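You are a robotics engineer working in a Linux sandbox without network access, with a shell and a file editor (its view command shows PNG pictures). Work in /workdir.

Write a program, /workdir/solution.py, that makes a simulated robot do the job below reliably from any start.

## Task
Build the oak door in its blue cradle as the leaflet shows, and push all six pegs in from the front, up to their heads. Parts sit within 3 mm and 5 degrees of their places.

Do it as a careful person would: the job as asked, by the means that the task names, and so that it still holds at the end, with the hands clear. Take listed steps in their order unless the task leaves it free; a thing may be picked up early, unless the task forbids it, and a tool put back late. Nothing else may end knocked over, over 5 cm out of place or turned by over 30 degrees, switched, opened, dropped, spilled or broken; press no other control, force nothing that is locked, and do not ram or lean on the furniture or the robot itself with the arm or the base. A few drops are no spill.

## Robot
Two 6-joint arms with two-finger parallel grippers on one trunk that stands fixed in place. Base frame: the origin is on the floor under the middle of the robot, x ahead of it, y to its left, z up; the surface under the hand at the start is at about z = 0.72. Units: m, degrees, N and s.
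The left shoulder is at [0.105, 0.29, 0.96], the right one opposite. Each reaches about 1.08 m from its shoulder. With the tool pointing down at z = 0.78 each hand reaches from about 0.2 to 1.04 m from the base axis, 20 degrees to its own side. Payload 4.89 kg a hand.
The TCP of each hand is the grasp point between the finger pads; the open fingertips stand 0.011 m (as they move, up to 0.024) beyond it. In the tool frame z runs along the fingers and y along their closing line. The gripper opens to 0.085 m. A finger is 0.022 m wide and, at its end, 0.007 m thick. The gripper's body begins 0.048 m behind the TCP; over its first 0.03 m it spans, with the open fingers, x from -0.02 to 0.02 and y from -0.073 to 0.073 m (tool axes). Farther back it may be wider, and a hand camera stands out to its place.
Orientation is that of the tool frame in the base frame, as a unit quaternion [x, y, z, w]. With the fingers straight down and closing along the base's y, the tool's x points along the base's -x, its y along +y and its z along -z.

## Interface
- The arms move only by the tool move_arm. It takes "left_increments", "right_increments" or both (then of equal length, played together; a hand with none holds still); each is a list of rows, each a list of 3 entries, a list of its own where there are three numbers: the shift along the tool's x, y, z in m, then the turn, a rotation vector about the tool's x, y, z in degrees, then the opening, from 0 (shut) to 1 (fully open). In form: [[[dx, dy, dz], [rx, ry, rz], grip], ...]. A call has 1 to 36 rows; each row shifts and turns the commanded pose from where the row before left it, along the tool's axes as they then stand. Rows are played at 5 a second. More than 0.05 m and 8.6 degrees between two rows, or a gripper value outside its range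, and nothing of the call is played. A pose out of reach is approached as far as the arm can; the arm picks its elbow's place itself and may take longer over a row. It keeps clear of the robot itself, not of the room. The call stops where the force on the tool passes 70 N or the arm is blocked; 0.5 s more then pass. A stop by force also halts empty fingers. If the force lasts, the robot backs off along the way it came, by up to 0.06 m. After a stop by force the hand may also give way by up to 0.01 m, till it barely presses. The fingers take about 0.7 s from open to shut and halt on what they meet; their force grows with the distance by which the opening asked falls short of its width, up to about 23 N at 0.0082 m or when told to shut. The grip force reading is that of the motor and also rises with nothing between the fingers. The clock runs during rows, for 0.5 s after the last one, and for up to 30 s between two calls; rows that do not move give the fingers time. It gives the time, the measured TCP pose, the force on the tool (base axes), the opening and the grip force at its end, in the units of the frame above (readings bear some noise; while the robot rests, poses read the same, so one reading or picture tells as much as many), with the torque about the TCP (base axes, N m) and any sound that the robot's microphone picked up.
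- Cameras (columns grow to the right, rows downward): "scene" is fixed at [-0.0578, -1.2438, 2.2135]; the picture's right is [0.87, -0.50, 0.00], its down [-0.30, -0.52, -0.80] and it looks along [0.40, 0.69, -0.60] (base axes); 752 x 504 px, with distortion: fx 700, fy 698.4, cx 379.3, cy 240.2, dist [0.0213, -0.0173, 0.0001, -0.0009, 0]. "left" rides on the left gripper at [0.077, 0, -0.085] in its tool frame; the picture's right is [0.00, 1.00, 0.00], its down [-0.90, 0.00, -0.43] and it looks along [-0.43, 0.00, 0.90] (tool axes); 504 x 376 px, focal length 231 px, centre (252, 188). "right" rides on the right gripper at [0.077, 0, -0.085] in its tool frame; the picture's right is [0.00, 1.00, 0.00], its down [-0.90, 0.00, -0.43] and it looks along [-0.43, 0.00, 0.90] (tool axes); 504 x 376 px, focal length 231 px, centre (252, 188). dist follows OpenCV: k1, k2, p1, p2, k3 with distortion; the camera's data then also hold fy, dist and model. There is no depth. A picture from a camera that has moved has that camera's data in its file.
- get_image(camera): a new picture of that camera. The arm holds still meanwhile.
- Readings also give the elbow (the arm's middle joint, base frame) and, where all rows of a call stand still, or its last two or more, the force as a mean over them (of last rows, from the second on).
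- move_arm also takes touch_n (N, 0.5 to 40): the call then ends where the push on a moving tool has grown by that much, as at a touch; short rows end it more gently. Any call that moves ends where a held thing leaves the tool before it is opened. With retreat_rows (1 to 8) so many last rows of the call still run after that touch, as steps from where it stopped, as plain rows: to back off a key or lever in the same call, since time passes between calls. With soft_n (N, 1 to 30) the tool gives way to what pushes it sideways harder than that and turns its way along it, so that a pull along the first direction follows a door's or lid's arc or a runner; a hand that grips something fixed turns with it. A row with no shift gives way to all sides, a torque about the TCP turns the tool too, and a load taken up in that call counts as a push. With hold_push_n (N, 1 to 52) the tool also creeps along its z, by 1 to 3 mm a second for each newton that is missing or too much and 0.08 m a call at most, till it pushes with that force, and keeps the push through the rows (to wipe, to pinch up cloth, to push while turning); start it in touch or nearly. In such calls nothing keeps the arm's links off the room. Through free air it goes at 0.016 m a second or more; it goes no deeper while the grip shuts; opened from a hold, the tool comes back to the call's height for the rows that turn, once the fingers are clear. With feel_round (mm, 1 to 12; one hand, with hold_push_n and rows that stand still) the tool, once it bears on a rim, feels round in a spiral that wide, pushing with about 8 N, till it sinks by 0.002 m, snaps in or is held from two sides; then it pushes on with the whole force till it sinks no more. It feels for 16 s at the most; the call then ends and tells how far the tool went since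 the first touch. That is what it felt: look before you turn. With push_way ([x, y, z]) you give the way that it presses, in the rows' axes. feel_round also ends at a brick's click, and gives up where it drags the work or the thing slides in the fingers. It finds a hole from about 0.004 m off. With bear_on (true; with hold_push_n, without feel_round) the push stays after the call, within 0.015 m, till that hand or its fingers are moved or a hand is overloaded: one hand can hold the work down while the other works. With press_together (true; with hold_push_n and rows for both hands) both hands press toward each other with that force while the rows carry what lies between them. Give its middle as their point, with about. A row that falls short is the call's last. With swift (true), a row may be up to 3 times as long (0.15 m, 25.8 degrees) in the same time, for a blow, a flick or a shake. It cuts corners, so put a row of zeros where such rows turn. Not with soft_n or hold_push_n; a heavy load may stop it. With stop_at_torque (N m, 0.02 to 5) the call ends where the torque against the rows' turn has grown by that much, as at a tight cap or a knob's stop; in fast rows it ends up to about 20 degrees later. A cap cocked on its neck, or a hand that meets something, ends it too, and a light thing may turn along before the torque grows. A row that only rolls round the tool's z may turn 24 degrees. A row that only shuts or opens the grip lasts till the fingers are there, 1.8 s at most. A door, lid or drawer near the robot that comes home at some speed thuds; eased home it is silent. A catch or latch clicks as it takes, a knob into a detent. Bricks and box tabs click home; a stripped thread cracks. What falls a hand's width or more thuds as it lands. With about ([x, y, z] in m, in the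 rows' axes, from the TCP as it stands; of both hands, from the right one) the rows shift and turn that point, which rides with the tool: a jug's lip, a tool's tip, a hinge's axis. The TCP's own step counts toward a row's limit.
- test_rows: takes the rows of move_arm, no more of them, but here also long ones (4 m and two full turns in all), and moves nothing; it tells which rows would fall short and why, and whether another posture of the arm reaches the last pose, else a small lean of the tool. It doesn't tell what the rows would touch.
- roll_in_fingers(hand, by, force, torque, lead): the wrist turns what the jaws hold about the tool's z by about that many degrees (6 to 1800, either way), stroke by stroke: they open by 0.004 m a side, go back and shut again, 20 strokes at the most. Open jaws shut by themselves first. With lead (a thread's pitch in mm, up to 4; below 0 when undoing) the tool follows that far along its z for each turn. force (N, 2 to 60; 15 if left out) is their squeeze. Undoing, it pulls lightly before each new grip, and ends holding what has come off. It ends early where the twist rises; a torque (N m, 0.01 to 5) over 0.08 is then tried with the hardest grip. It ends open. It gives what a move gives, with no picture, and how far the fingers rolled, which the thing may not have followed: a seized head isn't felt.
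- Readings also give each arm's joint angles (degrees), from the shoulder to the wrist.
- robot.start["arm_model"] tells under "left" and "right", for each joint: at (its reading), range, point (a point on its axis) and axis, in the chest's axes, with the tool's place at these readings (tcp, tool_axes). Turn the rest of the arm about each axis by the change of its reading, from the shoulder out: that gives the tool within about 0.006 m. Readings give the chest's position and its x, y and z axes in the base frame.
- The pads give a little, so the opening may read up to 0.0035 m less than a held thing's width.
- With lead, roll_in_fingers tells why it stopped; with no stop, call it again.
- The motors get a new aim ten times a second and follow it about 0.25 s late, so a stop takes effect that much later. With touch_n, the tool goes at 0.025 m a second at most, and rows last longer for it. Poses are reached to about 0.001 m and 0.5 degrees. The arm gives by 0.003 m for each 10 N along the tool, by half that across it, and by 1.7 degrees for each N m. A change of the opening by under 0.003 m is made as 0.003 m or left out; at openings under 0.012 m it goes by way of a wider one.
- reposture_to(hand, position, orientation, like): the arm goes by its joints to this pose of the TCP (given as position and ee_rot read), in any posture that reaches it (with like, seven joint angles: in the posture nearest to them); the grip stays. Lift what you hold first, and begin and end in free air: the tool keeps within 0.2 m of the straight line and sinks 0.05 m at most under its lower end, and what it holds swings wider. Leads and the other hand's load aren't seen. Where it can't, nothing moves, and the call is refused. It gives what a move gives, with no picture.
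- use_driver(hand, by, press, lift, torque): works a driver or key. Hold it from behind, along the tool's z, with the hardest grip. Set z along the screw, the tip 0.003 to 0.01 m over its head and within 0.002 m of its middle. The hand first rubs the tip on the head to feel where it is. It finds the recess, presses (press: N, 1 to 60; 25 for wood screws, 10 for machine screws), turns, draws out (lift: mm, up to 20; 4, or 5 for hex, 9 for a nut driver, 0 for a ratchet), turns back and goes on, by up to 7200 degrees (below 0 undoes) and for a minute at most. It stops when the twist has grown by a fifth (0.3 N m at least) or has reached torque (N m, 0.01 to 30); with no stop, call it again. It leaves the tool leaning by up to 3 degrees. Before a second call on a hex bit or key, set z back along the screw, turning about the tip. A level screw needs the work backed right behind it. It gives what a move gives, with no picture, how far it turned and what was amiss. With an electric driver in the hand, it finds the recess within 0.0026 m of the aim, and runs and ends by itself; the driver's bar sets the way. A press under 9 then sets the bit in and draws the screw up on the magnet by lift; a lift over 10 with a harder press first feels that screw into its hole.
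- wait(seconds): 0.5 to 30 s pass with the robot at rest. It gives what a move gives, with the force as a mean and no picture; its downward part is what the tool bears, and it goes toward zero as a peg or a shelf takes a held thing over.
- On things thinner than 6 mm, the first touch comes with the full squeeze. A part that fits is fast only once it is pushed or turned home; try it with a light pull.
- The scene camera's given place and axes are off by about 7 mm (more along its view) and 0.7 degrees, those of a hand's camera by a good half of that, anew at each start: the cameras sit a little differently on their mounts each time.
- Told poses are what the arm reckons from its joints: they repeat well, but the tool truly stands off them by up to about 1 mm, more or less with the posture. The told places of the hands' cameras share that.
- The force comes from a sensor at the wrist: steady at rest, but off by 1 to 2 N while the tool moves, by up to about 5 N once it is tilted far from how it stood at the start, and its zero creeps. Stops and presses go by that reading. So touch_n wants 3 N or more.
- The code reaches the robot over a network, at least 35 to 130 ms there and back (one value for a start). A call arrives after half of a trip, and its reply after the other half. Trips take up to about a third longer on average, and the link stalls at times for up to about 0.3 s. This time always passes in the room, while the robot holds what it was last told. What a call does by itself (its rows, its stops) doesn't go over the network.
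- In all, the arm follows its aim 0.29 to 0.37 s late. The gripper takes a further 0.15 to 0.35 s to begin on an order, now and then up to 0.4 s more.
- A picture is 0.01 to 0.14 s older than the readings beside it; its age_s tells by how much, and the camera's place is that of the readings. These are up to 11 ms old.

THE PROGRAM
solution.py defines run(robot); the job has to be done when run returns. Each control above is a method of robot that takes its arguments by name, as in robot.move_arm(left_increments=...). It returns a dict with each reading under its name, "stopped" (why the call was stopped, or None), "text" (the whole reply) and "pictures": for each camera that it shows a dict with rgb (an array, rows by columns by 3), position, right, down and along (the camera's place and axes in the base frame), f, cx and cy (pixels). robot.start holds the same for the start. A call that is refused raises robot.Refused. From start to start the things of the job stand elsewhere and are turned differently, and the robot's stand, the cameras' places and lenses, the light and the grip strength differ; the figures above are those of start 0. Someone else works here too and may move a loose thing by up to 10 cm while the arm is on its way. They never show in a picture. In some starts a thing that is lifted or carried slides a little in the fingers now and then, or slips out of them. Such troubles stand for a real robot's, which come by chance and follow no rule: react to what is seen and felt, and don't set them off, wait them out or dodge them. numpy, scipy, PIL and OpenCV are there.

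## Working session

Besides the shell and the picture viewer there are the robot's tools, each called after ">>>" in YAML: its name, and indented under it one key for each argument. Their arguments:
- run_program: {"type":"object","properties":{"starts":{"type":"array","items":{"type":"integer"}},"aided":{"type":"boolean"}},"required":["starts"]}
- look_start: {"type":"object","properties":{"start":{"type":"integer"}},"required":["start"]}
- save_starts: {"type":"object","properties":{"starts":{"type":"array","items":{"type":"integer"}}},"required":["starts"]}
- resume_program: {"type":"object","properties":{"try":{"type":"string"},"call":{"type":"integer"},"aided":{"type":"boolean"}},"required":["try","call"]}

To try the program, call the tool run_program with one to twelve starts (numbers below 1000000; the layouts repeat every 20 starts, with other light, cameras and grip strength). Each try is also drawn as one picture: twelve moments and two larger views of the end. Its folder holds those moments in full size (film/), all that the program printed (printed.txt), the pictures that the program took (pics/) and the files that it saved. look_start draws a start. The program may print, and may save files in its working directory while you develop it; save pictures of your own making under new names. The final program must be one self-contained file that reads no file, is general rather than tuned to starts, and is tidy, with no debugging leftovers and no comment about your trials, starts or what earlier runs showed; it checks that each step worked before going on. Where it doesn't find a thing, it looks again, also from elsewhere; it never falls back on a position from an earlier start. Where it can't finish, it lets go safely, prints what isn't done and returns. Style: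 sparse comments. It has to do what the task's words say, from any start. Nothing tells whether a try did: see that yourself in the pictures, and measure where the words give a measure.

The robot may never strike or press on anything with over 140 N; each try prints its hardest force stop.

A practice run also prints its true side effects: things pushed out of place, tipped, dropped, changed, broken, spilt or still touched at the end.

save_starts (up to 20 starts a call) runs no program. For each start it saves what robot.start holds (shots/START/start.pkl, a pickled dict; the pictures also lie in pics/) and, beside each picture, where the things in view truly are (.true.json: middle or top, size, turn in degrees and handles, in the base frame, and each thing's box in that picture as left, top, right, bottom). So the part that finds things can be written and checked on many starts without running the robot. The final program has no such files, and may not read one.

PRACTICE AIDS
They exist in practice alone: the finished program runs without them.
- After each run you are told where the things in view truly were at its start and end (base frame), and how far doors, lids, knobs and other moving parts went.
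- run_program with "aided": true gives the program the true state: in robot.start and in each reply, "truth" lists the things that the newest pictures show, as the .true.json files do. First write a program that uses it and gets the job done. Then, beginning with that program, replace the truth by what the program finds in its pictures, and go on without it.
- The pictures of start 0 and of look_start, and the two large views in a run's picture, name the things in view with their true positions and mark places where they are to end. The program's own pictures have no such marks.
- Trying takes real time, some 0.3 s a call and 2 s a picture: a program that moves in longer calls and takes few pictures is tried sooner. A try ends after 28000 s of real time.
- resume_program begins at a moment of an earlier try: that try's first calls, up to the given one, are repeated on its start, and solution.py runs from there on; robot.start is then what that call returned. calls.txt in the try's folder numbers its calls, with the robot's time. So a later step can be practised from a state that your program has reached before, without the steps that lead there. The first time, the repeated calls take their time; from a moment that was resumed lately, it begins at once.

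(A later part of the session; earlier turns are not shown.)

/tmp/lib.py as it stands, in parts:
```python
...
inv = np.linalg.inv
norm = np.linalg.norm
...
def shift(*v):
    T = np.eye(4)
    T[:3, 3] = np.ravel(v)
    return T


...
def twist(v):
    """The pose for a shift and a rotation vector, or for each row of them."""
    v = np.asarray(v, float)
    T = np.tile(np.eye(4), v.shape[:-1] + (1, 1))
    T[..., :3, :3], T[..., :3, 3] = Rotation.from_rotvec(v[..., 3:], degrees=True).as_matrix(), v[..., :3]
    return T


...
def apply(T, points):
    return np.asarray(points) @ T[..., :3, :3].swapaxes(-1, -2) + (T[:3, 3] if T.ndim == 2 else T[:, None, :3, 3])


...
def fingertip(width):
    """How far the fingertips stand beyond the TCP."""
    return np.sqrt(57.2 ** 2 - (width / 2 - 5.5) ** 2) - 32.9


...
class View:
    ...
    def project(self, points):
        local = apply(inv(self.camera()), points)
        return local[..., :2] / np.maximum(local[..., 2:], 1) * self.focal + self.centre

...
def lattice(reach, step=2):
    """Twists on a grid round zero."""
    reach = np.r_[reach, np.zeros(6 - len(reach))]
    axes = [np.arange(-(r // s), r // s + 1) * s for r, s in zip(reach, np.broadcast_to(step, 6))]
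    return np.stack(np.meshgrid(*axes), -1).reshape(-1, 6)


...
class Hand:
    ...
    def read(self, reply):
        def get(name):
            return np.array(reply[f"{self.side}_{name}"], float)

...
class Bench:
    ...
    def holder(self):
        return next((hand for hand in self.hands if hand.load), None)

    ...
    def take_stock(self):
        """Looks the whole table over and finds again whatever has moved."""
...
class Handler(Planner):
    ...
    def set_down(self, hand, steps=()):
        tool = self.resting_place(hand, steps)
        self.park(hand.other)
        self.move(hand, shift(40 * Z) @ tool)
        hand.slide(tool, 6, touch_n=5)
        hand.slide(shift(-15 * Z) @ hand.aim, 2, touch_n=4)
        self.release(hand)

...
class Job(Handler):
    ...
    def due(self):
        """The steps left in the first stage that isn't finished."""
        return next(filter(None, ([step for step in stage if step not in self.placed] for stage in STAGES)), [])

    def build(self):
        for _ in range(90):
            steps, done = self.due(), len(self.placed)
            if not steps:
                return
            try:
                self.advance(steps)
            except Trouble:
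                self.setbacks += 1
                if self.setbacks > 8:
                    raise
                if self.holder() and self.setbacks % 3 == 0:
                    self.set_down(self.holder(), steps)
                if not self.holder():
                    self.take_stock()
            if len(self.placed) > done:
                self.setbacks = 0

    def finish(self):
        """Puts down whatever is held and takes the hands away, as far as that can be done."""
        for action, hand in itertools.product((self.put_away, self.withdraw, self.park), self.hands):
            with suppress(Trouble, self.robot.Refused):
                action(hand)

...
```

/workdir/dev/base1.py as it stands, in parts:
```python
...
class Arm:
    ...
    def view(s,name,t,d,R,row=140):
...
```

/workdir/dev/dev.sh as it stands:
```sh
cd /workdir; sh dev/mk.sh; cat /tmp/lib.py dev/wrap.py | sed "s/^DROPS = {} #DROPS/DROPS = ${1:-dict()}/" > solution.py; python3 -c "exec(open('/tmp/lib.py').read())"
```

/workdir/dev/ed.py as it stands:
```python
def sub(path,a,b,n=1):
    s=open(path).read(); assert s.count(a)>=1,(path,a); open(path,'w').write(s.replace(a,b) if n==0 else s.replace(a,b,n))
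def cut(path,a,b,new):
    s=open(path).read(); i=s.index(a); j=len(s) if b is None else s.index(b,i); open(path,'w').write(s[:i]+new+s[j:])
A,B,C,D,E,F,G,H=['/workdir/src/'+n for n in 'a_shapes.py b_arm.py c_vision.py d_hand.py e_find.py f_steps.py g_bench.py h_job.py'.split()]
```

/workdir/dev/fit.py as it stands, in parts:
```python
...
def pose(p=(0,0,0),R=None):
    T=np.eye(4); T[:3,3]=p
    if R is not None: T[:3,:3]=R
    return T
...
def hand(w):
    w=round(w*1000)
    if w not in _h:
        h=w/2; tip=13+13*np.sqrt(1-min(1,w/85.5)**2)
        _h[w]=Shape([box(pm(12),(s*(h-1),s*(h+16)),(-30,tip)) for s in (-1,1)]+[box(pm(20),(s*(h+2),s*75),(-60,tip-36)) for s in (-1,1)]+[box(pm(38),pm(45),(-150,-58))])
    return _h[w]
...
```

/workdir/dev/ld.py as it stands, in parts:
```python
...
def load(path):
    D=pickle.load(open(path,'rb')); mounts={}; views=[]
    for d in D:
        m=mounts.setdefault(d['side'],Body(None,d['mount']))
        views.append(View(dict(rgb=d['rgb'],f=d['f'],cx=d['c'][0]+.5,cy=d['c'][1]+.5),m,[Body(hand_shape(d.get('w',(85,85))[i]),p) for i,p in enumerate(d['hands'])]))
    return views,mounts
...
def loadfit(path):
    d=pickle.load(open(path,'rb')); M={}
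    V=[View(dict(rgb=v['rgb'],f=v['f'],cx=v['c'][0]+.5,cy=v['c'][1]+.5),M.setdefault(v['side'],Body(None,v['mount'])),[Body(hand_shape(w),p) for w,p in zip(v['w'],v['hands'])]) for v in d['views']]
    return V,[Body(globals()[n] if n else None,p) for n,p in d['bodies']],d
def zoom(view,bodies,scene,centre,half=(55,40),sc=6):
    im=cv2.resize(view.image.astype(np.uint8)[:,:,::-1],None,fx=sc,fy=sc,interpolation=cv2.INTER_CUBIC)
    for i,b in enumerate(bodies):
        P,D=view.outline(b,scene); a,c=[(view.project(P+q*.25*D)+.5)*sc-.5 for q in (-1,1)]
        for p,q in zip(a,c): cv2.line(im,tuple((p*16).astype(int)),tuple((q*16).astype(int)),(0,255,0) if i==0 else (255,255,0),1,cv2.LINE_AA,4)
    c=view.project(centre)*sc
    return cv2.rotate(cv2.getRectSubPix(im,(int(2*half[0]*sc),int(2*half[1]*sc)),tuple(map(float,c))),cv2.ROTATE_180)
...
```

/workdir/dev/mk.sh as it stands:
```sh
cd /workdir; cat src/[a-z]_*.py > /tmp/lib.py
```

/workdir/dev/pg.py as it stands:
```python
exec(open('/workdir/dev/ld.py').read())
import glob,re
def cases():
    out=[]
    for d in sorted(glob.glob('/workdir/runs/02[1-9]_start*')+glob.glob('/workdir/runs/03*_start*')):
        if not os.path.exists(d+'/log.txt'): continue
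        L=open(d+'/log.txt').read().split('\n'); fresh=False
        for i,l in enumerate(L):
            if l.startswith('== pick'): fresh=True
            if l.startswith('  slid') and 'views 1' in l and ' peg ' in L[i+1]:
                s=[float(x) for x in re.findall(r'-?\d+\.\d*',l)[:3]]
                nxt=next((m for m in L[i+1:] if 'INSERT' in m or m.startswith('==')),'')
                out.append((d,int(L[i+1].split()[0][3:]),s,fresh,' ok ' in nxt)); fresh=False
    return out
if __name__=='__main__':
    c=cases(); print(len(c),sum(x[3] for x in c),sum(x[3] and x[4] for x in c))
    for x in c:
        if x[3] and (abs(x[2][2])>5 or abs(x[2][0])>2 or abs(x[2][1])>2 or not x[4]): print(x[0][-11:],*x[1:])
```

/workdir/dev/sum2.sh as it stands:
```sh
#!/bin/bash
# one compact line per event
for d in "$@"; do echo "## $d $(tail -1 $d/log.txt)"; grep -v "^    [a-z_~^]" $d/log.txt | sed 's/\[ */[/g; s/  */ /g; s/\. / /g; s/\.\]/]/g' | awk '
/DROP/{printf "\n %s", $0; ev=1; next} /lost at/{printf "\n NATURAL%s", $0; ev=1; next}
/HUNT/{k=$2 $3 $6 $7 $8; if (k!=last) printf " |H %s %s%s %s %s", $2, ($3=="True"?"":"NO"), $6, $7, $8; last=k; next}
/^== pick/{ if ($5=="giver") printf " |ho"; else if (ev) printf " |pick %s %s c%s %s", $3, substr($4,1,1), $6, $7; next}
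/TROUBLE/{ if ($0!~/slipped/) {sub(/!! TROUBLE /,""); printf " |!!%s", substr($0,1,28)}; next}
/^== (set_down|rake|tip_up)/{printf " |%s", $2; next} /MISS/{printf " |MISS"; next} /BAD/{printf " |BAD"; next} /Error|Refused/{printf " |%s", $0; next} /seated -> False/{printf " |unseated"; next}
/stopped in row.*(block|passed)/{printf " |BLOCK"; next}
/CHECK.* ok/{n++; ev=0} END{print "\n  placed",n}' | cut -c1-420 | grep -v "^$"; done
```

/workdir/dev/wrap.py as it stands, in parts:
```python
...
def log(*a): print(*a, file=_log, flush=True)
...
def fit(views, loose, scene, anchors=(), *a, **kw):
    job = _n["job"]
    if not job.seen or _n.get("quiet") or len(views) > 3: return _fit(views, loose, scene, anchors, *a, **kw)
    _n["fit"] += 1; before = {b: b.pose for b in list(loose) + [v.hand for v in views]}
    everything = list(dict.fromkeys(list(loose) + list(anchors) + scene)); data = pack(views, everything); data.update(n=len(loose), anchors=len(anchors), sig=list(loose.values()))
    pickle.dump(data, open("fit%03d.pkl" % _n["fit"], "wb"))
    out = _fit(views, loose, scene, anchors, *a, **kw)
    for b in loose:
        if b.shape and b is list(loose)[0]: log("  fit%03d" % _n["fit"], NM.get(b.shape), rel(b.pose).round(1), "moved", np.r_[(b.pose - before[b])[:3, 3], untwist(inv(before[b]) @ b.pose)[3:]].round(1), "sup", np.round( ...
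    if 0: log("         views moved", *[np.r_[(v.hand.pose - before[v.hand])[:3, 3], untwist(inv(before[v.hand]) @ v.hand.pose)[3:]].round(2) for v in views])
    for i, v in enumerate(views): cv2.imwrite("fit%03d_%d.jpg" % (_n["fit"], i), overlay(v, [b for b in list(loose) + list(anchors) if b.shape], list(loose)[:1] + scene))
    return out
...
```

```bash
cd /workdir; cat > /tmp/a.py <<'E'
exec(open('/workdir/dev/pg.py').read().split("if __name__")[0])
c=[x for x in cases() if x[3]]
sel=[x for x in c if x[0].endswith('88')][:9]+[x for x in c if not x[0].endswith('88')][::8][:15]
ims=[]
for d,n,s,_,ok in sel:
    V,B,dd=loadfit(f'{d}/fit{n:03d}.pkl'); v=V[0]
    ctr=apply(v.hand.pose,(0,0,22))
    a=zoom(v,[],B,ctr,(16,42),4)
    cv2.putText(a,f'{d[-2:]}:{n} {s[2]:.0f}',(2,14),0,.5,(255,255,255),1)
    ims.append(a)
cv2.imwrite('/tmp/z.png',np.vstack([np.hstack(ims[:12]),np.hstack(ims[12:24])]))
E
python3 /tmp/a.py
```

```text
(no output)
```

View /tmp/z.png

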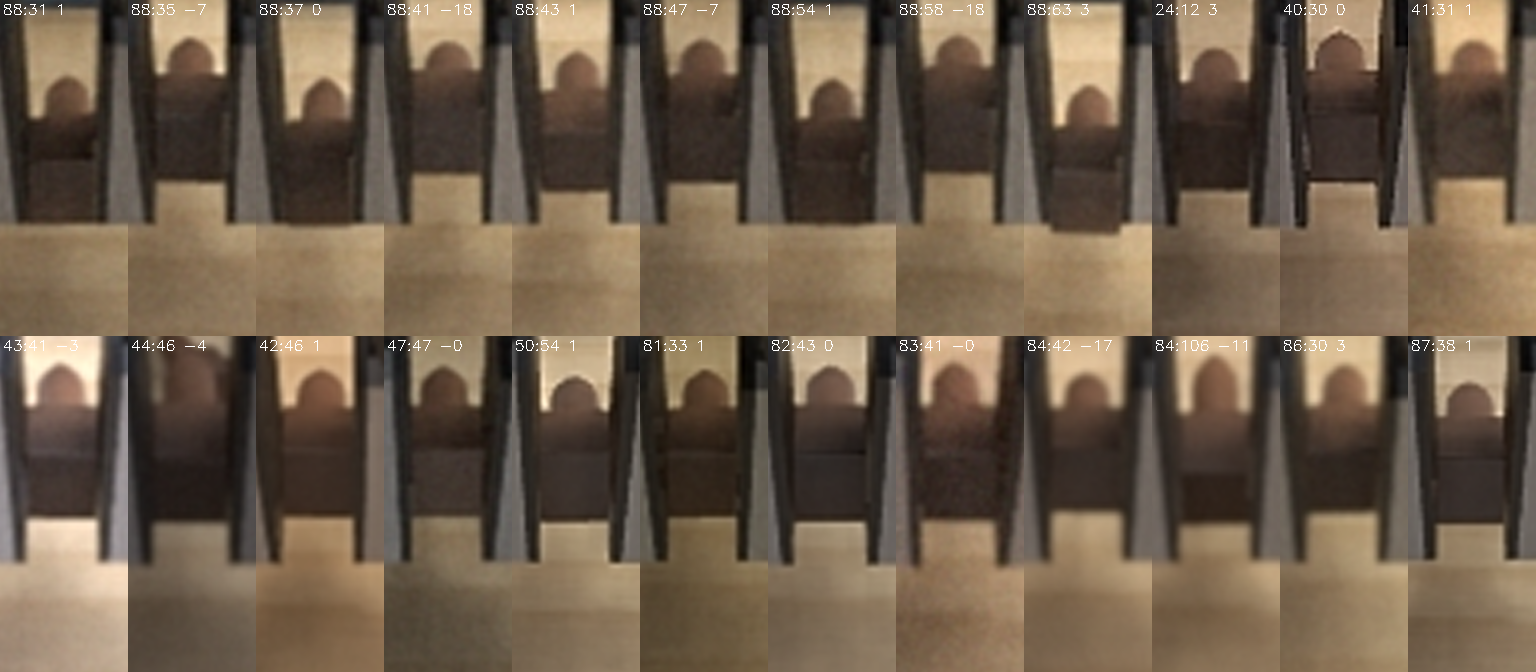

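```bash
cd /workdir; export OMP_NUM_THREADS=1; cat > dev/pg2.py <<'E'
exec(open('/workdir/dev/pg.py').read().split("if __name__")[0])
RIM=[(19.5,0,2.1),(-2.5,4.3,5),(-2.5,-4.3,5),(-19.5,2,-5),(-19.5,-2,-5)]
def find(view,pose,pads,W=(2,.7,.7,-1,-1),rel=.3,blur=.7):
    rise=np.tanh(cv2.Sobel(np.log(cv2.GaussianBlur(view.image[...,1],(0,0),blur)+10),-1,0,1)/1.5)
    slides=lattice((5,0,5,0,25),(.25,1,.25,1,1,1))
    poses=pads@twist(slides)@inv(pads)@pose
    px=view.project(apply(poses,RIM)).astype(np.float32)
    seen=np.vstack([cv2.remap(rise,p,None,cv2.INTER_CUBIC) for p in np.array_split(px,4)])
    sc=seen@W-rel*norm(slides/(5,1,5,1,25,1),axis=1)
    b=sc.argmax(); return poses[b],slides[b],seen[b]
def load_case(x):
    d,n,s,_,ok=x; V,B,dd=loadfit(f'{d}/fit{n:03d}.pkl'); v=V[0]
    pads=v.hand.pose@shift((fingertip(10.4)-8)*Z)
    prior=pads@inv(twist([s[0],0,s[1],0,s[2],0]))@inv(pads)@B[0].pose
    return v,B,pads,prior
if __name__=='__main__':
    R=[]
    for x in [x for x in cases() if x[3]]:
        v,B,pads,prior=load_case(x); p,s,seen=find(v,prior,pads)
        tip=lambda T:(apply(T,19.5*X)-apply(prior,19.5*X))[[0,2]]
        R.append(np.r_[s[[0,2,4]],tip(p),tip(B[0].pose),seen,x[4]])
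        if not x[4] or abs(s[4])>5 or abs(tip(p)[1])>1.5: print(x[0][-11:],x[1],x[2],x[4],R[-1][:-1].round(1))
    R=np.array(R); print(R.mean(0)); print(R.std(0)); print(R.min(0)); print(R.max(0)); print(np.median(R,0))
E
python3 dev/pg2.py
```

```text
022_start24 12 [0.5, -0.0, 2.8] True [ 0.5  1.2  3.  -0.  -3.4 -0.6 -2.1  0.9  0.9  0.9 -0.9 -1. ]
022_start24 29 [0.0, -0.5, 1.4] True [-1.   0.8  2.   1.1 -1.6 -0.3 -0.5  0.9  1.   0.9 -1.  -1. ]
023_start24 2 [-0.0, -0.5, 1.4] True [-1.5  1.2  2.   1.8 -1.8 -0.3 -0.5  0.9  0.8  0.9 -1.  -1. ]
023_start24 6 [-0.0, 0.0, 2.8] True [-1.   2.8  2.   2.  -3.4 -0.2 -1.9  0.9  0.9  0.9 -1.  -1. ]
024_start40 30 [0.0, 0.0, 0.0] True [-3.2  3.5  1.   4.4 -2.4  0.   0.   1.   0.8  0.9 -1.1 -1.1]
024_start40 38 [-0.0, 0.0, -0.0] True [-2.   1.2  2.   2.2 -1.6  0.   0.   1.   0.8  0.9 -1.1 -1.1]
024_start40 42 [-1.0, -1.0, 2.8] False [-1.2  0.   3.   0.9 -1.5  0.3 -0.6  1.   0.9  0.9 -1.  -1. ]
024_start40 49 [-0.5, 0.0, 0.0] True [-2.8  4.5 -1.   4.4 -2.5  0.5  0.2  1.   1.   1.  -1.1 -1.1]
024_start40 53 [-0.5, -0.0, 1.4] False [-0.8  0.   2.   0.6 -1.   0.4 -0.7  0.9  0.6  0.9 -1.1 -1.1]
024_start41 31 [-0.5, -0.0, 1.4] True [-1.8  1.   2.   1.9 -1.5  0.4 -0.8  0.8  0.8  0.8 -0.9 -0.9]
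024_start43 37 [2.0, 1.0, -4.1] True [-2.   1.   3.   2.  -2.  -1.3  1.   0.9  0.9  0.9 -1.  -1. ]
024_start44 40 [-0.0, -0.0, 1.4] False [-0.8  0.2  3.   0.7 -2.  -0.  -1.   0.8  0.9  0.9 -0.9 -0.9]
024_start44 42 [2.0, 1.5, -4.1] True [-0.5 -0.8 -5.   0.2  4.4 -1.   0.6  0.7 -0.1 -0.2 -1.  -1. ]
024_start44 46 [0.5, 0.5, -4.1] True [ 0.   0.  -5.   0.   3.5 -0.2  2.2  0.7 -0.  -0.1 -1.  -1. ]
024_start44 50 [-0.5, -0.5, 0.0] False [-2.2  1.5  1.   2.6 -1.   0.2  0.7  0.8  0.8  0.8 -1.  -1. ]
024_start44 61 [0.0, 1.0, 0.0] True [ 0.  -0.2 -5.  -0.1  3.6  0.4 -0.9  0.7 -0.1 -0.1 -1.  -1. ]
024_start44 65 [-0.0, -0.0, 0.0] True [-2.   2.8  1.   2.9 -2.2  0.   0.   0.8  0.8  0.9 -0.9 -0.9]
025_start42 38 [-0.5, -0.5, 2.8] True [-1.5  1.   3.   1.6 -2.2  0.1 -1.2  0.9  0.9  0.9 -0.9 -0.9]
025_start42 50 [0.0, 0.0, 0.0] False [-1.   0.8  1.   1.2 -0.9  0.   0.   0.9  0.8  0.9 -1.  -1. ]
025_start42 52 [-1.0, -0.5, 2.8] True [-2.5  3.2  0.   3.5 -2.1  0.3 -0.9  0.9  0.9  0.9 -0.9 -0.8]
025_start47 39 [-0.5, 0.0, 1.4] True [-1.5  1.   2.   1.7 -1.6  0.4 -0.7  1.   0.9  1.  -0.9 -0.9]
025_start47 51 [-1.0, 0.0, 2.8] True [-1.5  1.2  2.   1.8 -1.9  0.7 -1.5  1.   0.9  0.9 -0.9 -1. ]
025_start47 55 [-0.5, -0.0, 1.4] True [-1.8  1.5  2.   2.1 -1.9  0.4 -0.7  0.9  0.9  0.9 -0.9 -0.9]
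025_start50 38 [-0.0, 0.5, -4.1] True [-0.8  1.5 -4.   1.4  1.8  0.3  2.4  0.9  0.8  0.8 -1.  -1. ]
025_start50 50 [0.0, 0.0, -0.0] True [-1.8  1.   2.   1.9 -1.5  0.   0.   0.9  0.8  0.9 -1.  -1. ]
027_start80 30 [-1.0, -0.5, 2.8] True [-1.2  1.   2.   1.5 -1.7  0.5 -1.   0.9  0.6  0.9 -0.9 -0.9]
027_start80 46 [-0.5, 0.0, 2.8] True [-0.8  0.2  3.   0.6 -2.   0.3 -1.7  0.9  0.9  0.9 -1.  -1. ]
027_start80 50 [-0.5, -0.5, 1.4] True [-1.   0.8  2.   1.1 -1.6  0.2 -0.3  0.9  0.7  0.8 -0.8 -0.9]
027_start81 33 [-0.0, -0.5, 1.4] True [-1.2  1.   2.   1.5 -1.7 -0.3 -0.5  0.9  0.8  0.9 -1.  -1. ]
027_start81 41 [-0.5, -0.0, 1.4] True [-1.5  1.   2.   1.7 -1.6  0.4 -0.7  1.   0.9  0.9 -1.1 -1. ]
027_start81 46 [-1.0, -0.5, 2.8] True [-1.5  1.   2.   1.7 -1.6  0.5 -1.   1.   0.9  0.8 -1.  -1. ]
027_start81 50 [-0.5, 0.0, 1.4] False [-2.5  2.5  1.   3.3 -1.9  0.4 -0.7  1.   0.9  0.9 -1.  -1. ]
027_start81 52 [-0.0, -0.5, 1.4] True [-1.2  1.5  1.   1.6 -1.6 -0.4 -0.4  0.9  0.9  1.  -1.  -1. ]
027_start81 57 [-0.5, -0.0, 1.4] True [-2.   2.   2.   2.4 -2.2  0.2 -0.7  1.   0.6  0.8 -1.  -1. ]
027_start82 39 [-1.0, -0.5, 2.8] True [-2.2  1.   3.   2.3 -1.9  0.5 -1.   0.9  0.8  0.8 -1.  -1. ]
027_start82 51 [-0.0, 0.0, -0.0] False [-1.2  1.5  1.   1.7 -1.5  0.   0.   0.9  0.9  0.9 -1.  -1. ]
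027_start82 53 [0.0, -0.0, 1.4] True [-2.5  4.5  0.   4.  -3.3 -0.2 -0.9  0.9  0.9  1.  -1.  -1. ]
027_start82 57 [-0.5, 0.0, 1.4] True [-1.   0.   3.   0.7 -1.6  0.4 -0.7  0.9  0.9  1.  -1.  -1. ]
027_start82 61 [-0.0, 0.0, 1.4] True [-2.2  2.8  1.   3.2 -2.2 -0.1 -1.   0.9  0.9  0.9 -1.  -1. ]
027_start83 33 [-0.5, -0.0, 1.4] True [-2.   1.8  2.   2.5 -2.1  0.4 -0.7  0.8  0.8  0.8 -0.9 -0.9]
027_start83 41 [0.0, 0.0, -0.0] False [-1.2  0.5  2.   1.2 -1.3  0.   0.   0.8  0.8  0.7 -0.9 -0.9]
027_start83 43 [-0.5, -0.5, 1.4] True [-2.   1.2  2.   2.2 -1.6  0.2 -0.3  1.   0.9  1.  -1.1 -1.1]
027_start83 47 [-1.0, -0.5, 2.8] True [-2.8  3.2  1.   3.8 -2.4  0.5 -1.   0.9  0.9  0.8 -0.9 -0.9]
027_start83 55 [-0.5, -0.0, 1.4] True [-1.8  3.5  0.   3.1 -2.4  0.2 -0.7  0.8  0.8  0.8 -0.9 -0.9]
027_start84 30 [4.5, 4.0, -18.0] False [-2.  -0.2  4.   1.4 -1.6 -3.4  6.7  0.8  0.8  0.8 -0.9 -0.9]
027_start84 32 [-0.0, -0.0, 2.8] False [-1.5  2.   3.   2.  -3.2 -0.2 -1.9  0.8  0.6  0.4 -0.8 -0.9]
027_start84 42 [4.5, 5.0, -16.6] False [-1.8  0.   3.   1.4 -1.3 -2.8  5.   0.9  0.8  0.8 -0.9 -0.9]
027_start84 44 [3.0, 2.0, -4.1] False [-2.   3.   2.   2.8 -3.4 -1.8 -0.2  0.8  0.7  0.7 -0.9 -0.9]
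027_start84 46 [-0.5, -0.5, 2.8] True [-1.2  1.5  2.   1.5 -2.1 -0.2 -1.1  0.9  0.7  0.7 -0.9 -0.9]
027_start84 50 [-0.5, 0.0, 2.8] True [-1.2  0.8  3.   1.3 -2.2  0.3 -1.7  0.8  0.8  0.8 -0.9 -0.9]
027_start84 54 [4.5, 5.5, -18.0] False [-1.5  0.2  3.   1.3 -1.6 -3.   5.3  0.8  0.7  0.8 -0.9 -1. ]
027_start84 92 [-0.5, -0.5, 2.8] True [-1.8  1.8  2.   2.  -2.1 -0.2 -1.2  0.8  0.8  0.8 -0.9 -0.8]
027_start84 96 [2.0, 2.5, -4.1] True [-2.   1.2  3.   2.2 -2.3 -0.6 -0.3  0.9  0.8  0.8 -0.9 -0.9]
027_start84 100 [4.0, 5.5, -15.2] False [-2.   0.   4.   1.5 -1.9 -1.9  3.7  0.8  0.7  0.8 -0.9 -1. ]
027_start84 106 [3.5, 3.0, -11.0] False [-2.   5.  -6.   4.   0.5 -2.2  3.3  0.8  0.7  0.7 -0.9 -0.9]
027_start84 143 [-0.5, -0.5, 1.4] True [-1.   0.8  2.   0.9 -1.6  0.1 -0.3  0.8  0.5  0.8 -0.9 -0.9]
027_start85 51 [-0.5, -0.5, 2.8] True [-2.2  1.5  2.   2.6 -1.7  0.1 -1.3  0.9  0.8  0.8 -1.  -1. ]
027_start86 30 [-1.0, -1.0, 2.8] True [-2.   1.2  2.   2.2 -1.7  0.3 -0.6  0.8  0.8  0.8 -0.9 -0.9]
027_start86 34 [0.0, -0.5, 1.4] True [-1.2  1.   2.   1.5 -1.7 -0.3 -0.5  0.8  0.8  0.8 -0.9 -0.9]
027_start86 38 [-0.5, -0.5, 1.4] True [-1.2  0.8  2.   1.3 -1.5  0.2 -0.3  0.9  0.9  0.9 -1.  -1. ]
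027_start86 42 [-1.0, -1.5, 4.1] True [-2.   0.8  3.   1.9 -1.8 -0.1 -1.   0.8  0.8  0.8 -0.9 -0.9]
027_start86 46 [2.0, 1.5, -4.1] True [-1.8  1.   2.   1.9 -1.5 -1.1  0.6  0.9  0.8  0.7 -0.9 -0.9]
027_start87 30 [-1.0, -1.0, 2.8] True [-1.2  1.   2.   1.5 -1.7  0.3 -0.6  0.9  0.7  0.7 -1.  -1. ]
027_start87 38 [0.0, -0.0, 1.4] True [-2.2  2.8  1.   3.2 -2.2 -0.1 -0.9  0.9  0.9  0.9 -1.  -1. ]
027_start87 42 [0.0, 0.0, 1.4] False [-2.   2.2  2.   2.6 -2.5 -0.1 -0.9  0.9  0.9  0.9 -1.  -1. ]
027_start87 48 [-0.5, -0.5, 2.8] False [-2.2  2.5  2.   3.  -2.6  0.1 -1.2  1.   0.8  0.8 -1.  -1. ]
027_start88 35 [2.5, 2.0, -6.9] False [-0.2  0.   2.   0.1 -1.3 -1.4  1.9  0.9  0.9  0.9 -0.9 -1. ]
027_start88 37 [-0.5, -0.0, 0.0] True [-2.2  1.5  2.   2.4 -1.7  0.4  0.2  0.9  0.8  0.6 -1.  -1. ]
027_start88 41 [4.5, 5.5, -18.0] False [-1.5  0.   4.   1.1 -2.1 -3.   5.3  0.8  0.9  0.8 -0.9 -0.9]
027_start88 43 [-0.0, 1.0, 1.4] True [-1.   2.   2.   1.7 -2.7  0.4 -1.9  0.9  0.4  0.6 -1.  -1. ]
027_start88 47 [2.0, 1.5, -6.9] False [-1.5  0.8  1.   1.6 -0.7 -1.1  2.5  0.9  0.8  0.9 -0.9 -1. ]
027_start88 54 [-0.5, -0.0, 1.4] True [-1.8  1.8  2.   2.  -2.1  0.2 -0.7  0.9  0.9  0.8 -0.9 -1. ]
027_start88 58 [4.0, 5.5, -18.0] False [-1.5 -0.2  3.   1.1 -1.1 -2.7  5.3  0.8  0.8  0.8 -0.9 -1. ]
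027_start88 63 [-0.5, -0.0, 2.8] True [-1.5  2.2  2.   2.  -2.6 -0.  -1.6  0.8  0.9  0.8 -0.9 -0.9]
027_start89 42 [-2.0, 0.5, 2.8] True [-3.   1.5  3.   3.2 -2.1  1.9 -1.5  0.9  0.9  0.9 -1.  -1. ]
027_start90 32 [-0.5, 0.0, 2.8] True [-1.2  0.2  4.   1.  -2.4  0.3 -1.7  0.9  0.9  0.9 -1.1 -1.1]
027_start90 44 [-0.5, -0.5, 1.4] True [-1.8  1.   2.   1.9 -1.5  0.1 -0.3  0.9  0.9  0.9 -1.  -1. ]
027_start90 48 [-0.0, -0.5, 1.4] True [-1.8  0.8  3.   1.7 -1.9 -0.3 -0.5  0.9  1.   1.  -1.  -1. ]
027_start90 52 [-1.0, -0.5, 4.1] True [-1.8  0.5  4.   1.5 -2.4  0.4 -1.9  0.8  0.9  0.8 -1.  -1. ]
[-1.33  0.95  1.64  1.48 -1.39 -0.03 -0.21  0.88  0.8   0.83 -0.96 -0.97  0.85]
[0.68 1.09 1.65 0.98 1.07 0.78 1.44 0.06 0.16 0.17 0.06 0.05 0.36]
[-3.25 -1.25 -6.   -0.11 -3.42 -3.41 -2.14  0.66 -0.09 -0.18 -1.11 -1.1   0.  ]
[ 0.5   5.    5.    4.4   4.38  1.86  6.68  0.99  1.01  1.02 -0.83 -0.84  1.  ]
[-1.25  0.75  2.    1.41 -1.46  0.15 -0.52  0.88  0.83  0.85 -0.96 -0.97  1.  ]
```

```bash
cd /workdir; python3 - <<'E'
exec(open('dev/ed.py').read())
cut(H,'    def build(self):','    def finish(self):','''    def recover(self, steps):
        if self.holder() and self.setbacks % 3 == 0:
            self.set_down(self.holder(), steps)
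        if not self.holder():
            self.take_stock()

    def build(self):
        troubled = False
        for _ in range(100):
            steps, done = self.due(), len(self.placed)
            if not steps:
                return
            try:
                (self.recover if troubled else self.advance)(steps)
                troubled = False
            except Trouble:
                troubled, self.setbacks = True, self.setbacks + 1
                if self.setbacks > 9:
                    raise
            if len(self.placed) > done:
                self.setbacks = 0

''')
sub('dev/wrap.py','data.update(n=len(loose),','data.update(truth=_n.get("truth"), n=len(loose),')
E
python3 - <<'E'
import json
t=json.load(open('/workdir/shots/0/pics/000_right.true.json'))
print([x for x in t['things'] if 'peg' in x['name']][:1])
E
sh dev/dev.sh
```

```text
[{'name': 'square headed peg', 'centre': [0.741, 0.115, 0.753], 'size': [0.01, 0.039, 0.01], 'yaw': -90.0, 'tilt': 4, 'foot_top_z': [0.746, 0.759], 'box': [331, 215, 339, 225]}]
```

>>> run_program:
  starts: [84,88,87,44,91,83]
  aided: true

```text
start 84: the program ran to its end; ended at 1224 s after 627 calls; force stops 0; side effects: none; picture: runs/028_start84/film.png
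truly, at the start (base frame, m): grooved door stile middle [0.767, -0.119, 0.742], turned -91.0 degrees; grooved door stile middle [0.677, -0.142, 0.742], turned -85.0 degrees; end door rail middle [0.71, 0.14, 0.823], turned -90.0 degrees; centre door rail middle [0.91, 0.14, 0.823], turned -90.0 degrees; end door rail middle [0.81, 0.14, 0.823], turned -90.0 degrees; raised door panel middle [0.84, -0.47, 0.798], turned -90.0 degrees; raised door panel middle [0.92, -0.47, 0.798], turned -90.0 degrees; square headed peg middle [0.741, -0.385, 0.753], turned -90.0 degrees; square headed peg middle [0.741, -0.423, 0.753], turned -90.0 degrees; square headed peg middle [0.741, -0.461, 0.753], turned -90.0 degrees; square headed peg middle [0.741, -0.499, 0.753], turned -90.0 degrees; square headed peg middle [0.741, -0.537, 0.753], turned -90.0 degrees; square headed peg middle [0.741, -0.575, 0.753], turned -90.0 degrees
truly, at the end (base frame, m): grooved door stile middle [0.89, -0.15, 0.792], turned -90.0 degrees; grooved door stile middle [0.89, -0.15, 0.967], turned 90.0 degrees; end door rail middle [0.89, 0.008, 0.88], turned -90.0 degrees; centre door rail middle [0.89, -0.15, 0.88], turned -90.0 degrees; end door rail middle [0.89, -0.307, 0.88], turned 90.0 degrees; raised door panel middle [0.89, -0.07, 0.879], turned 90.0 degrees; raised door panel middle [0.89, -0.229, 0.879], turned 90.0 degrees; square headed peg middle [0.882, 0.007, 0.798], turned -89.0 degrees; square headed peg middle [0.882, -0.15, 0.798], turned -91.0 degrees; square headed peg middle [0.882, -0.307, 0.798], turned -92.0 degrees; square headed peg middle [0.875, -0.307, 0.961], turned -93.0 degrees; square headed peg middle [0.881, 0.008, 0.962], turned -92.0 degrees; square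 headed peg middle [0.882, -0.15, 0.962], turned -88.0 degrees
The door is built and all six pegs are in.

start 88: the program ran to its end; ended at 1756 s after 624 calls; force stops 0; side effects: door rail mid on the floor; picture: runs/028_start88/film.png
truly, at the start (base frame, m): grooved door stile middle [0.769, 0.382, 0.742], turned -87.0 degrees; grooved door stile middle [0.655, 0.363, 0.742], turned -84.0 degrees; end door rail middle [0.71, 0.64, 0.823], turned -90.0 degrees; centre door rail middle [0.91, 0.64, 0.823], turned -90.0 degrees; end door rail middle [0.81, 0.64, 0.823], turned -90.0 degrees; raised door panel middle [0.84, 0.03, 0.798], turned -90.0 degrees; raised door panel middle [0.92, 0.03, 0.798], turned -90.0 degrees; square headed peg middle [0.741, 0.115, 0.753], turned -90.0 degrees; square headed peg middle [0.741, 0.077, 0.753], turned -90.0 degrees; square headed peg middle [0.741, 0.039, 0.753], turned -90.0 degrees; square headed peg middle [0.741, 0.001, 0.753], turned -90.0 degrees; square headed peg middle [0.741, -0.037, 0.753], turned -90.0 degrees; square headed peg middle [0.741, -0.075, 0.753], turned -90.0 degrees
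truly, at the end (base frame, m): grooved door stile middle [0.89, 0.351, 0.792], turned -90.0 degrees; grooved door stile middle [0.655, 0.363, 0.742], turned -84.0 degrees; end door rail middle [0.89, 0.508, 0.88], turned -90.0 degrees; centre door rail middle [0.456, 0.553, 0.011], turned 151.0 degrees; end door rail middle [0.89, 0.193, 0.88], turned 89.0 degrees; raised door panel middle [0.84, 0.03, 0.798], turned -90.0 degrees; raised door panel middle [0.92, 0.03, 0.798], turned -90.0 degrees; square headed peg middle [0.741, 0.115, 0.753], turned -90.0 degrees; square headed peg middle [0.741, 0.077, 0.753], turned -90.0 degrees; square headed peg middle [0.741, 0.039, 0.753], turned -90.0 degrees; square headed peg middle [0.741, 0.001, 0.753], turned -90.0 degrees; square headed peg middle [0.741, -0.037, 0.753], turned -90.0 degrees; square headed peg middle [0.741, -0.075, 0.753], turned -90.0 degrees
Stopped: no hand can take a part for the centre rail
Not done: centre rail, left panel, right panel, upper stile, lower left peg, lower centre peg, lower right peg, upper left peg, upper centre peg, upper right peg

start 87: the program ran to its end; ended at 2115 s after 929 calls; force stops 0; side effects: none; picture: runs/028_start87/film.png
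truly, at the start (base frame, m): grooved door stile middle [0.78, 0.378, 0.742], turned -96.0 degrees; grooved door stile middle [0.705, 0.324, 0.742], turned -93.0 degrees; end door rail middle [0.71, 0.64, 0.823], turned -90.0 degrees; centre door rail middle [0.91, 0.64, 0.823], turned -90.0 degrees; end door rail middle [0.81, 0.64, 0.823], turned -90.0 degrees; raised door panel middle [0.84, 0.03, 0.798], turned -90.0 degrees; raised door panel middle [0.92, 0.03, 0.798], turned -90.0 degrees; square headed peg middle [0.741, 0.115, 0.753], turned -90.0 degrees; square headed peg middle [0.741, 0.077, 0.753], turned -90.0 degrees; square headed peg middle [0.741, 0.039, 0.753], turned -90.0 degrees; square headed peg middle [0.741, 0.001, 0.753], turned -90.0 degrees; square headed peg middle [0.741, -0.037, 0.753], turned -90.0 degrees; square headed peg middle [0.741, -0.075, 0.753], turned -90.0 degrees
truly, at the end (base frame, m): grooved door stile middle [0.89, 0.349, 0.967], turned -90.0 degrees; grooved door stile middle [0.89, 0.35, 0.792], turned -90.0 degrees; end door rail middle [0.89, 0.507, 0.88], turned -90.0 degrees; centre door rail middle [0.89, 0.35, 0.88], turned -90.0 degrees; end door rail middle [0.89, 0.192, 0.88], turned 90.0 degrees; raised door panel middle [0.89, 0.428, 0.879], turned 90.0 degrees; raised door panel middle [0.89, 0.27, 0.879], turned 90.0 degrees; square headed peg middle [0.882, 0.507, 0.798], turned -90.0 degrees; square headed peg middle [0.882, 0.35, 0.962], turned -90.0 degrees; square headed peg middle [0.882, 0.349, 0.798], turned -91.0 degrees; square headed peg middle [0.882, 0.192, 0.798], turned -90.0 degrees; square headed peg middle [0.727, 0.159, 0.725], turned -44.0 degrees; square headed peg middle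 [0.881, 0.507, 0.962], turned -91.0 degrees
Stopped: no hand can take a part for the upper right peg
Not done: upper right peg

start 44: the program ran to its end; ended at 1125 s after 529 calls; force stops 0; side effects: none; picture: runs/028_start44/film.png
truly, at the start (base frame, m): grooved door stile middle [0.767, -0.119, 0.742], turned -91.0 degrees; grooved door stile middle [0.677, -0.142, 0.742], turned -85.0 degrees; end door rail middle [0.71, 0.14, 0.823], turned -90.0 degrees; centre door rail middle [0.91, 0.14, 0.823], turned -90.0 degrees; end door rail middle [0.81, 0.14, 0.823], turned -90.0 degrees; raised door panel middle [0.84, -0.47, 0.798], turned -90.0 degrees; raised door panel middle [0.92, -0.47, 0.798], turned -90.0 degrees; square headed peg middle [0.741, -0.385, 0.753], turned -90.0 degrees; square headed peg middle [0.741, -0.423, 0.753], turned -90.0 degrees; square headed peg middle [0.741, -0.461, 0.753], turned -90.0 degrees; square headed peg middle [0.741, -0.499, 0.753], turned -90.0 degrees; square headed peg middle [0.741, -0.537, 0.753], turned -90.0 degrees; square headed peg middle [0.741, -0.575, 0.753], turned -90.0 degrees
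truly, at the end (base frame, m): grooved door stile middle [0.89, -0.15, 0.792], turned 90.0 degrees; grooved door stile middle [0.89, -0.15, 0.967], turned 90.0 degrees; end door rail middle [0.89, 0.008, 0.88], turned -90.0 degrees; centre door rail middle [0.89, -0.15, 0.88], turned -90.0 degrees; end door rail middle [0.89, -0.308, 0.88], turned 90.0 degrees; raised door panel middle [0.89, -0.071, 0.879], turned 90.0 degrees; raised door panel middle [0.89, -0.228, 0.879], turned 90.0 degrees; square headed peg middle [0.882, 0.008, 0.798], turned -91.0 degrees; square headed peg middle [0.882, -0.15, 0.798], turned -91.0 degrees; square headed peg middle [0.882, -0.308, 0.798], turned -88.0 degrees; square headed peg middle [0.882, -0.307, 0.962], turned 89.0 degrees; square headed peg middle [0.882, 0.008, 0.962], turned 103.0 degrees; square headed peg middle [0.882, -0.15, 0.962], turned -91.0 degrees
The door is built and all six pegs are in.

start 91: the program ran to its end; ended at 725 s after 332 calls; force stops 0; side effects: none; picture: runs/028_start91/film.png
truly, at the start (base frame, m): grooved door stile middle [0.748, 0.276, 0.742], turned -100.0 degrees; grooved door stile middle [0.625, 0.219, 0.742], turned -84.0 degrees; end door rail middle [0.66, 0.59, 0.823], turned -90.0 degrees; centre door rail middle [0.86, 0.59, 0.823], turned -90.0 degrees; end door rail middle [0.76, 0.59, 0.823], turned -90.0 degrees; raised door panel middle [0.79, -0.02, 0.798], turned -90.0 degrees; raised door panel middle [0.87, -0.02, 0.798], turned -90.0 degrees; square headed peg middle [0.691, 0.065, 0.753], turned -90.0 degrees; square headed peg middle [0.691, 0.027, 0.753], turned -90.0 degrees; square headed peg middle [0.691, -0.011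, 0.753], turned -90.0 degrees; square headed peg middle [0.691, -0.049, 0.753], turned -90.0 degrees; square headed peg middle [0.691, -0.087, 0.753], turned -90.0 degrees; square headed peg middle [0.691, -0.125, 0.753], turned -90.0 degrees
truly, at the end (base frame, m): grooved door stile middle [0.84, 0.3, 0.792], turned -90.0 degrees; grooved door stile middle [0.84, 0.3, 0.967], turned -90.0 degrees; end door rail middle [0.84, 0.458, 0.88], turned -90.0 degrees; centre door rail middle [0.84, 0.3, 0.88], turned -90.0 degrees; end door rail middle [0.84, 0.143, 0.88], turned 90.0 degrees; raised door panel middle [0.84, 0.38, 0.879], turned -90.0 degrees; raised door panel middle [0.84, 0.22, 0.879], turned -90.0 degrees; square headed peg middle [0.832, 0.3, 0.798], turned -91.0 degrees; square headed peg middle [0.832, 0.142, 0.798], turned -91.0 degrees; square headed peg middle [0.832, 0.3, 0.962], turned -89.0 degrees; square headed peg middle [0.832, 0.143, 0.962], turned -90.0 degrees
The door is built and all six pegs are in.

start 83: the program ran to its end; ended at 1184 s after 513 calls; force stops 0; side effects: door peg is still touched; picture: runs/028_start83/film.png
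truly, at the start (base frame, m): grooved door stile middle [0.799, 0.225, 0.742], turned -98.0 degrees; grooved door stile middle [0.707, 0.282, 0.742], turned -89.0 degrees; end door rail middle [0.71, 0.54, 0.823], turned -90.0 degrees; centre door rail middle [0.91, 0.54, 0.823], turned -90.0 degrees; end door rail middle [0.81, 0.54, 0.823], turned -90.0 degrees; raised door panel middle [0.84, -0.07, 0.798], turned -90.0 degrees; raised door panel middle [0.92, -0.07, 0.798], turned -90.0 degrees; square headed peg middle [0.741, 0.015, 0.753], turned -90.0 degrees; square headed peg middle [0.741, -0.023, 0.753], turned -90.0 degrees; square headed peg middle [0.741, -0.061, 0.753], turned -90.0 degrees; square headed peg middle [0.741, -0.099, 0.753], turned -90.0 degrees; square headed peg middle [0.741, -0.137, 0.753], turned -90.0 degrees; square headed peg middle [0.741, -0.175, 0.753], turned -90.0 degrees
truly, at the end (base frame, m): grooved door stile middle [0.89, 0.25, 0.792], turned -90.0 degrees; grooved door stile middle [0.89, 0.25, 0.967], turned 90.0 degrees; end door rail middle [0.89, 0.407, 0.88], turned -90.0 degrees; centre door rail middle [0.89, 0.25, 0.88], turned -90.0 degrees; end door rail middle [0.89, 0.092, 0.88], turned 90.0 degrees; raised door panel middle [0.89, 0.328, 0.879], turned -90.0 degrees; raised door panel middle [0.89, 0.172, 0.879], turned -90.0 degrees; square headed peg middle [0.882, 0.407, 0.798], turned -89.0 degrees; square headed peg middle [0.882, 0.25, 0.798], turned -90.0 degrees; square headed peg middle [0.882, 0.093, 0.798], turned -91.0 degrees; square headed peg middle [0.677, 0.407, 0.725], turned -81.0 degrees; square headed peg middle [0.399, 0.44, 1.081], turned -90.0 degrees; square headed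 peg middle [0.741, -0.175, 0.753], turned -90.0 degrees
Stopped: the left hand has no free way
Not done: upper left peg, upper centre peg, upper right peg
```

```bash
cd /workdir; bash dev/sum2.sh runs/028_start*
```

```text
## runs/028_start44 done real 727s
 |BAD |set_down |MISS |MISS |MISS |MISS |MISS
 NATURAL #373 lost at [-137 4 108] stopped in row 9 (right hand): the held thing left the tool; the commanded pose is now the measured one of 13 thud |H peg [-191 -2 6] |pick peg r c2.5 w10
 NATURAL #420 lost at [-99 165 195] stopped in row 9 (right hand): the held thing left the tool; the commanded pose is now the measured one of 13 thud |H peg [-196 175 6] |pick peg r c8.9 w10 |set_down
  placed 13
## runs/028_start83 done real 817s
 NATURAL #81 lost at [-110 -157 268] stopped in row 15 (left hand): the held thing left the tool; the commanded pose is now the measured one of 15 thud |H end [-91 -216 12] |pick centre l c0.0 w45 |ho |MISS |ho |BAD |MISS |MISS
 NATURAL #408 lost at [-182 161 65] stopped in row 12 (left hand): the held thing left the tool; the commanded pose is now the measured one of 13  |H peg [-191 160 20] |pick peg l c2.9 w10 |MISS |BAD |pick peg l c1.2 w10 |MISS |!!the left hand has no free wa |!!the left hand has no free wa |set_down |!!the left hand has no free wa |!!the left hand has no free wa |!!the left hand has no free wa |set_down |!!the left h
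  placed 10
## runs/028_start84 done real 821s
 |set_down |MISS |MISS |set_down |set_down |MISS |MISS |MISS |MISS |MISS |MISS |!!the upper centre peg doesn't |MISS |MISS |MISS |MISS |MISS |MISS |MISS |MISS |!!the right hand can't reach t |MISS |MISS |MISS |BAD |MISS
  placed 13
## runs/028_start87 done real 1264s
 NATURAL #31 lost at [-111 -0 147] stopped in row 4 (left hand): the held thing left the tool; the commanded pose is now the measured one of 5  |H stile [-144 21 12] |pick stile l c2.2 w22 |ho |ho
 NATURAL #129 lost at [-6 157 267] stopped in row 6 (left hand): the held thing left the tool; the commanded pose is now the measured one of 7 thud |H end [-48 157 72] |pick end l c2.1 w45
 NATURAL #281 lost at [-32 -74 359] stopped in row 6 (left hand): the held thing left the tool; the commanded pose is now the measured one of 6 thud |H panel [-56 -73 60] |pick panel r c7.6 w13 |ho |ho |ho |ho |ho
 NATURAL #470 lost at [-207 -0 42] stopped in row 8 (left hand): the held thing left the tool; the commanded pose is now the measured one of 8  |H peg [-169 -9 6] |pick peg l c8.5 w10 |!!the fingers didn't close on  |H peg [-82 -45 6] |pick peg l c4.4 w10
 NATURAL #598 lost at [-187 -155 87] stopped in row 6 (left hand): the held thing left the tool; the commanded pose is now the measured one of 20  |H peg [-163 -192 6] |pick peg l c2.7 w10 |set_down |MISS |MISS |MISS |!!no hand can take a part for  |!!no hand can take a part for  |!!no hand can take a part for  |!!no hand can take a part for  |!!no hand can take a part for  |!!no hand can take a part for  |!!no hand 
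  placed 12
## runs/028_start88 done real 1372s
 NATURAL #79 lost at [-66 -9 280] stopped in row 5 (left hand): the held thing left the tool; the commanded pose is now the measured one of 15  |H end [-86 130 11] |pick centre l c0.0 w45
 NATURAL #120 lost at [16 290 201] stopped in row 10 (left hand): the held thing left the tool; the commanded pose is now the measured one of 11  |H centre NO[-891 -350 -2720] |pick end l c1.7 w28 |ho |!!no hand can take a part for  |!!no hand can take a part for  |!!no hand can take a part for  |!!no hand can take a part for  |!!no hand can take a part for  |!!no hand can take a part for  |!!no hand can take a part 
  placed 3
## runs/028_start91 done real 477s
  placed 13
```

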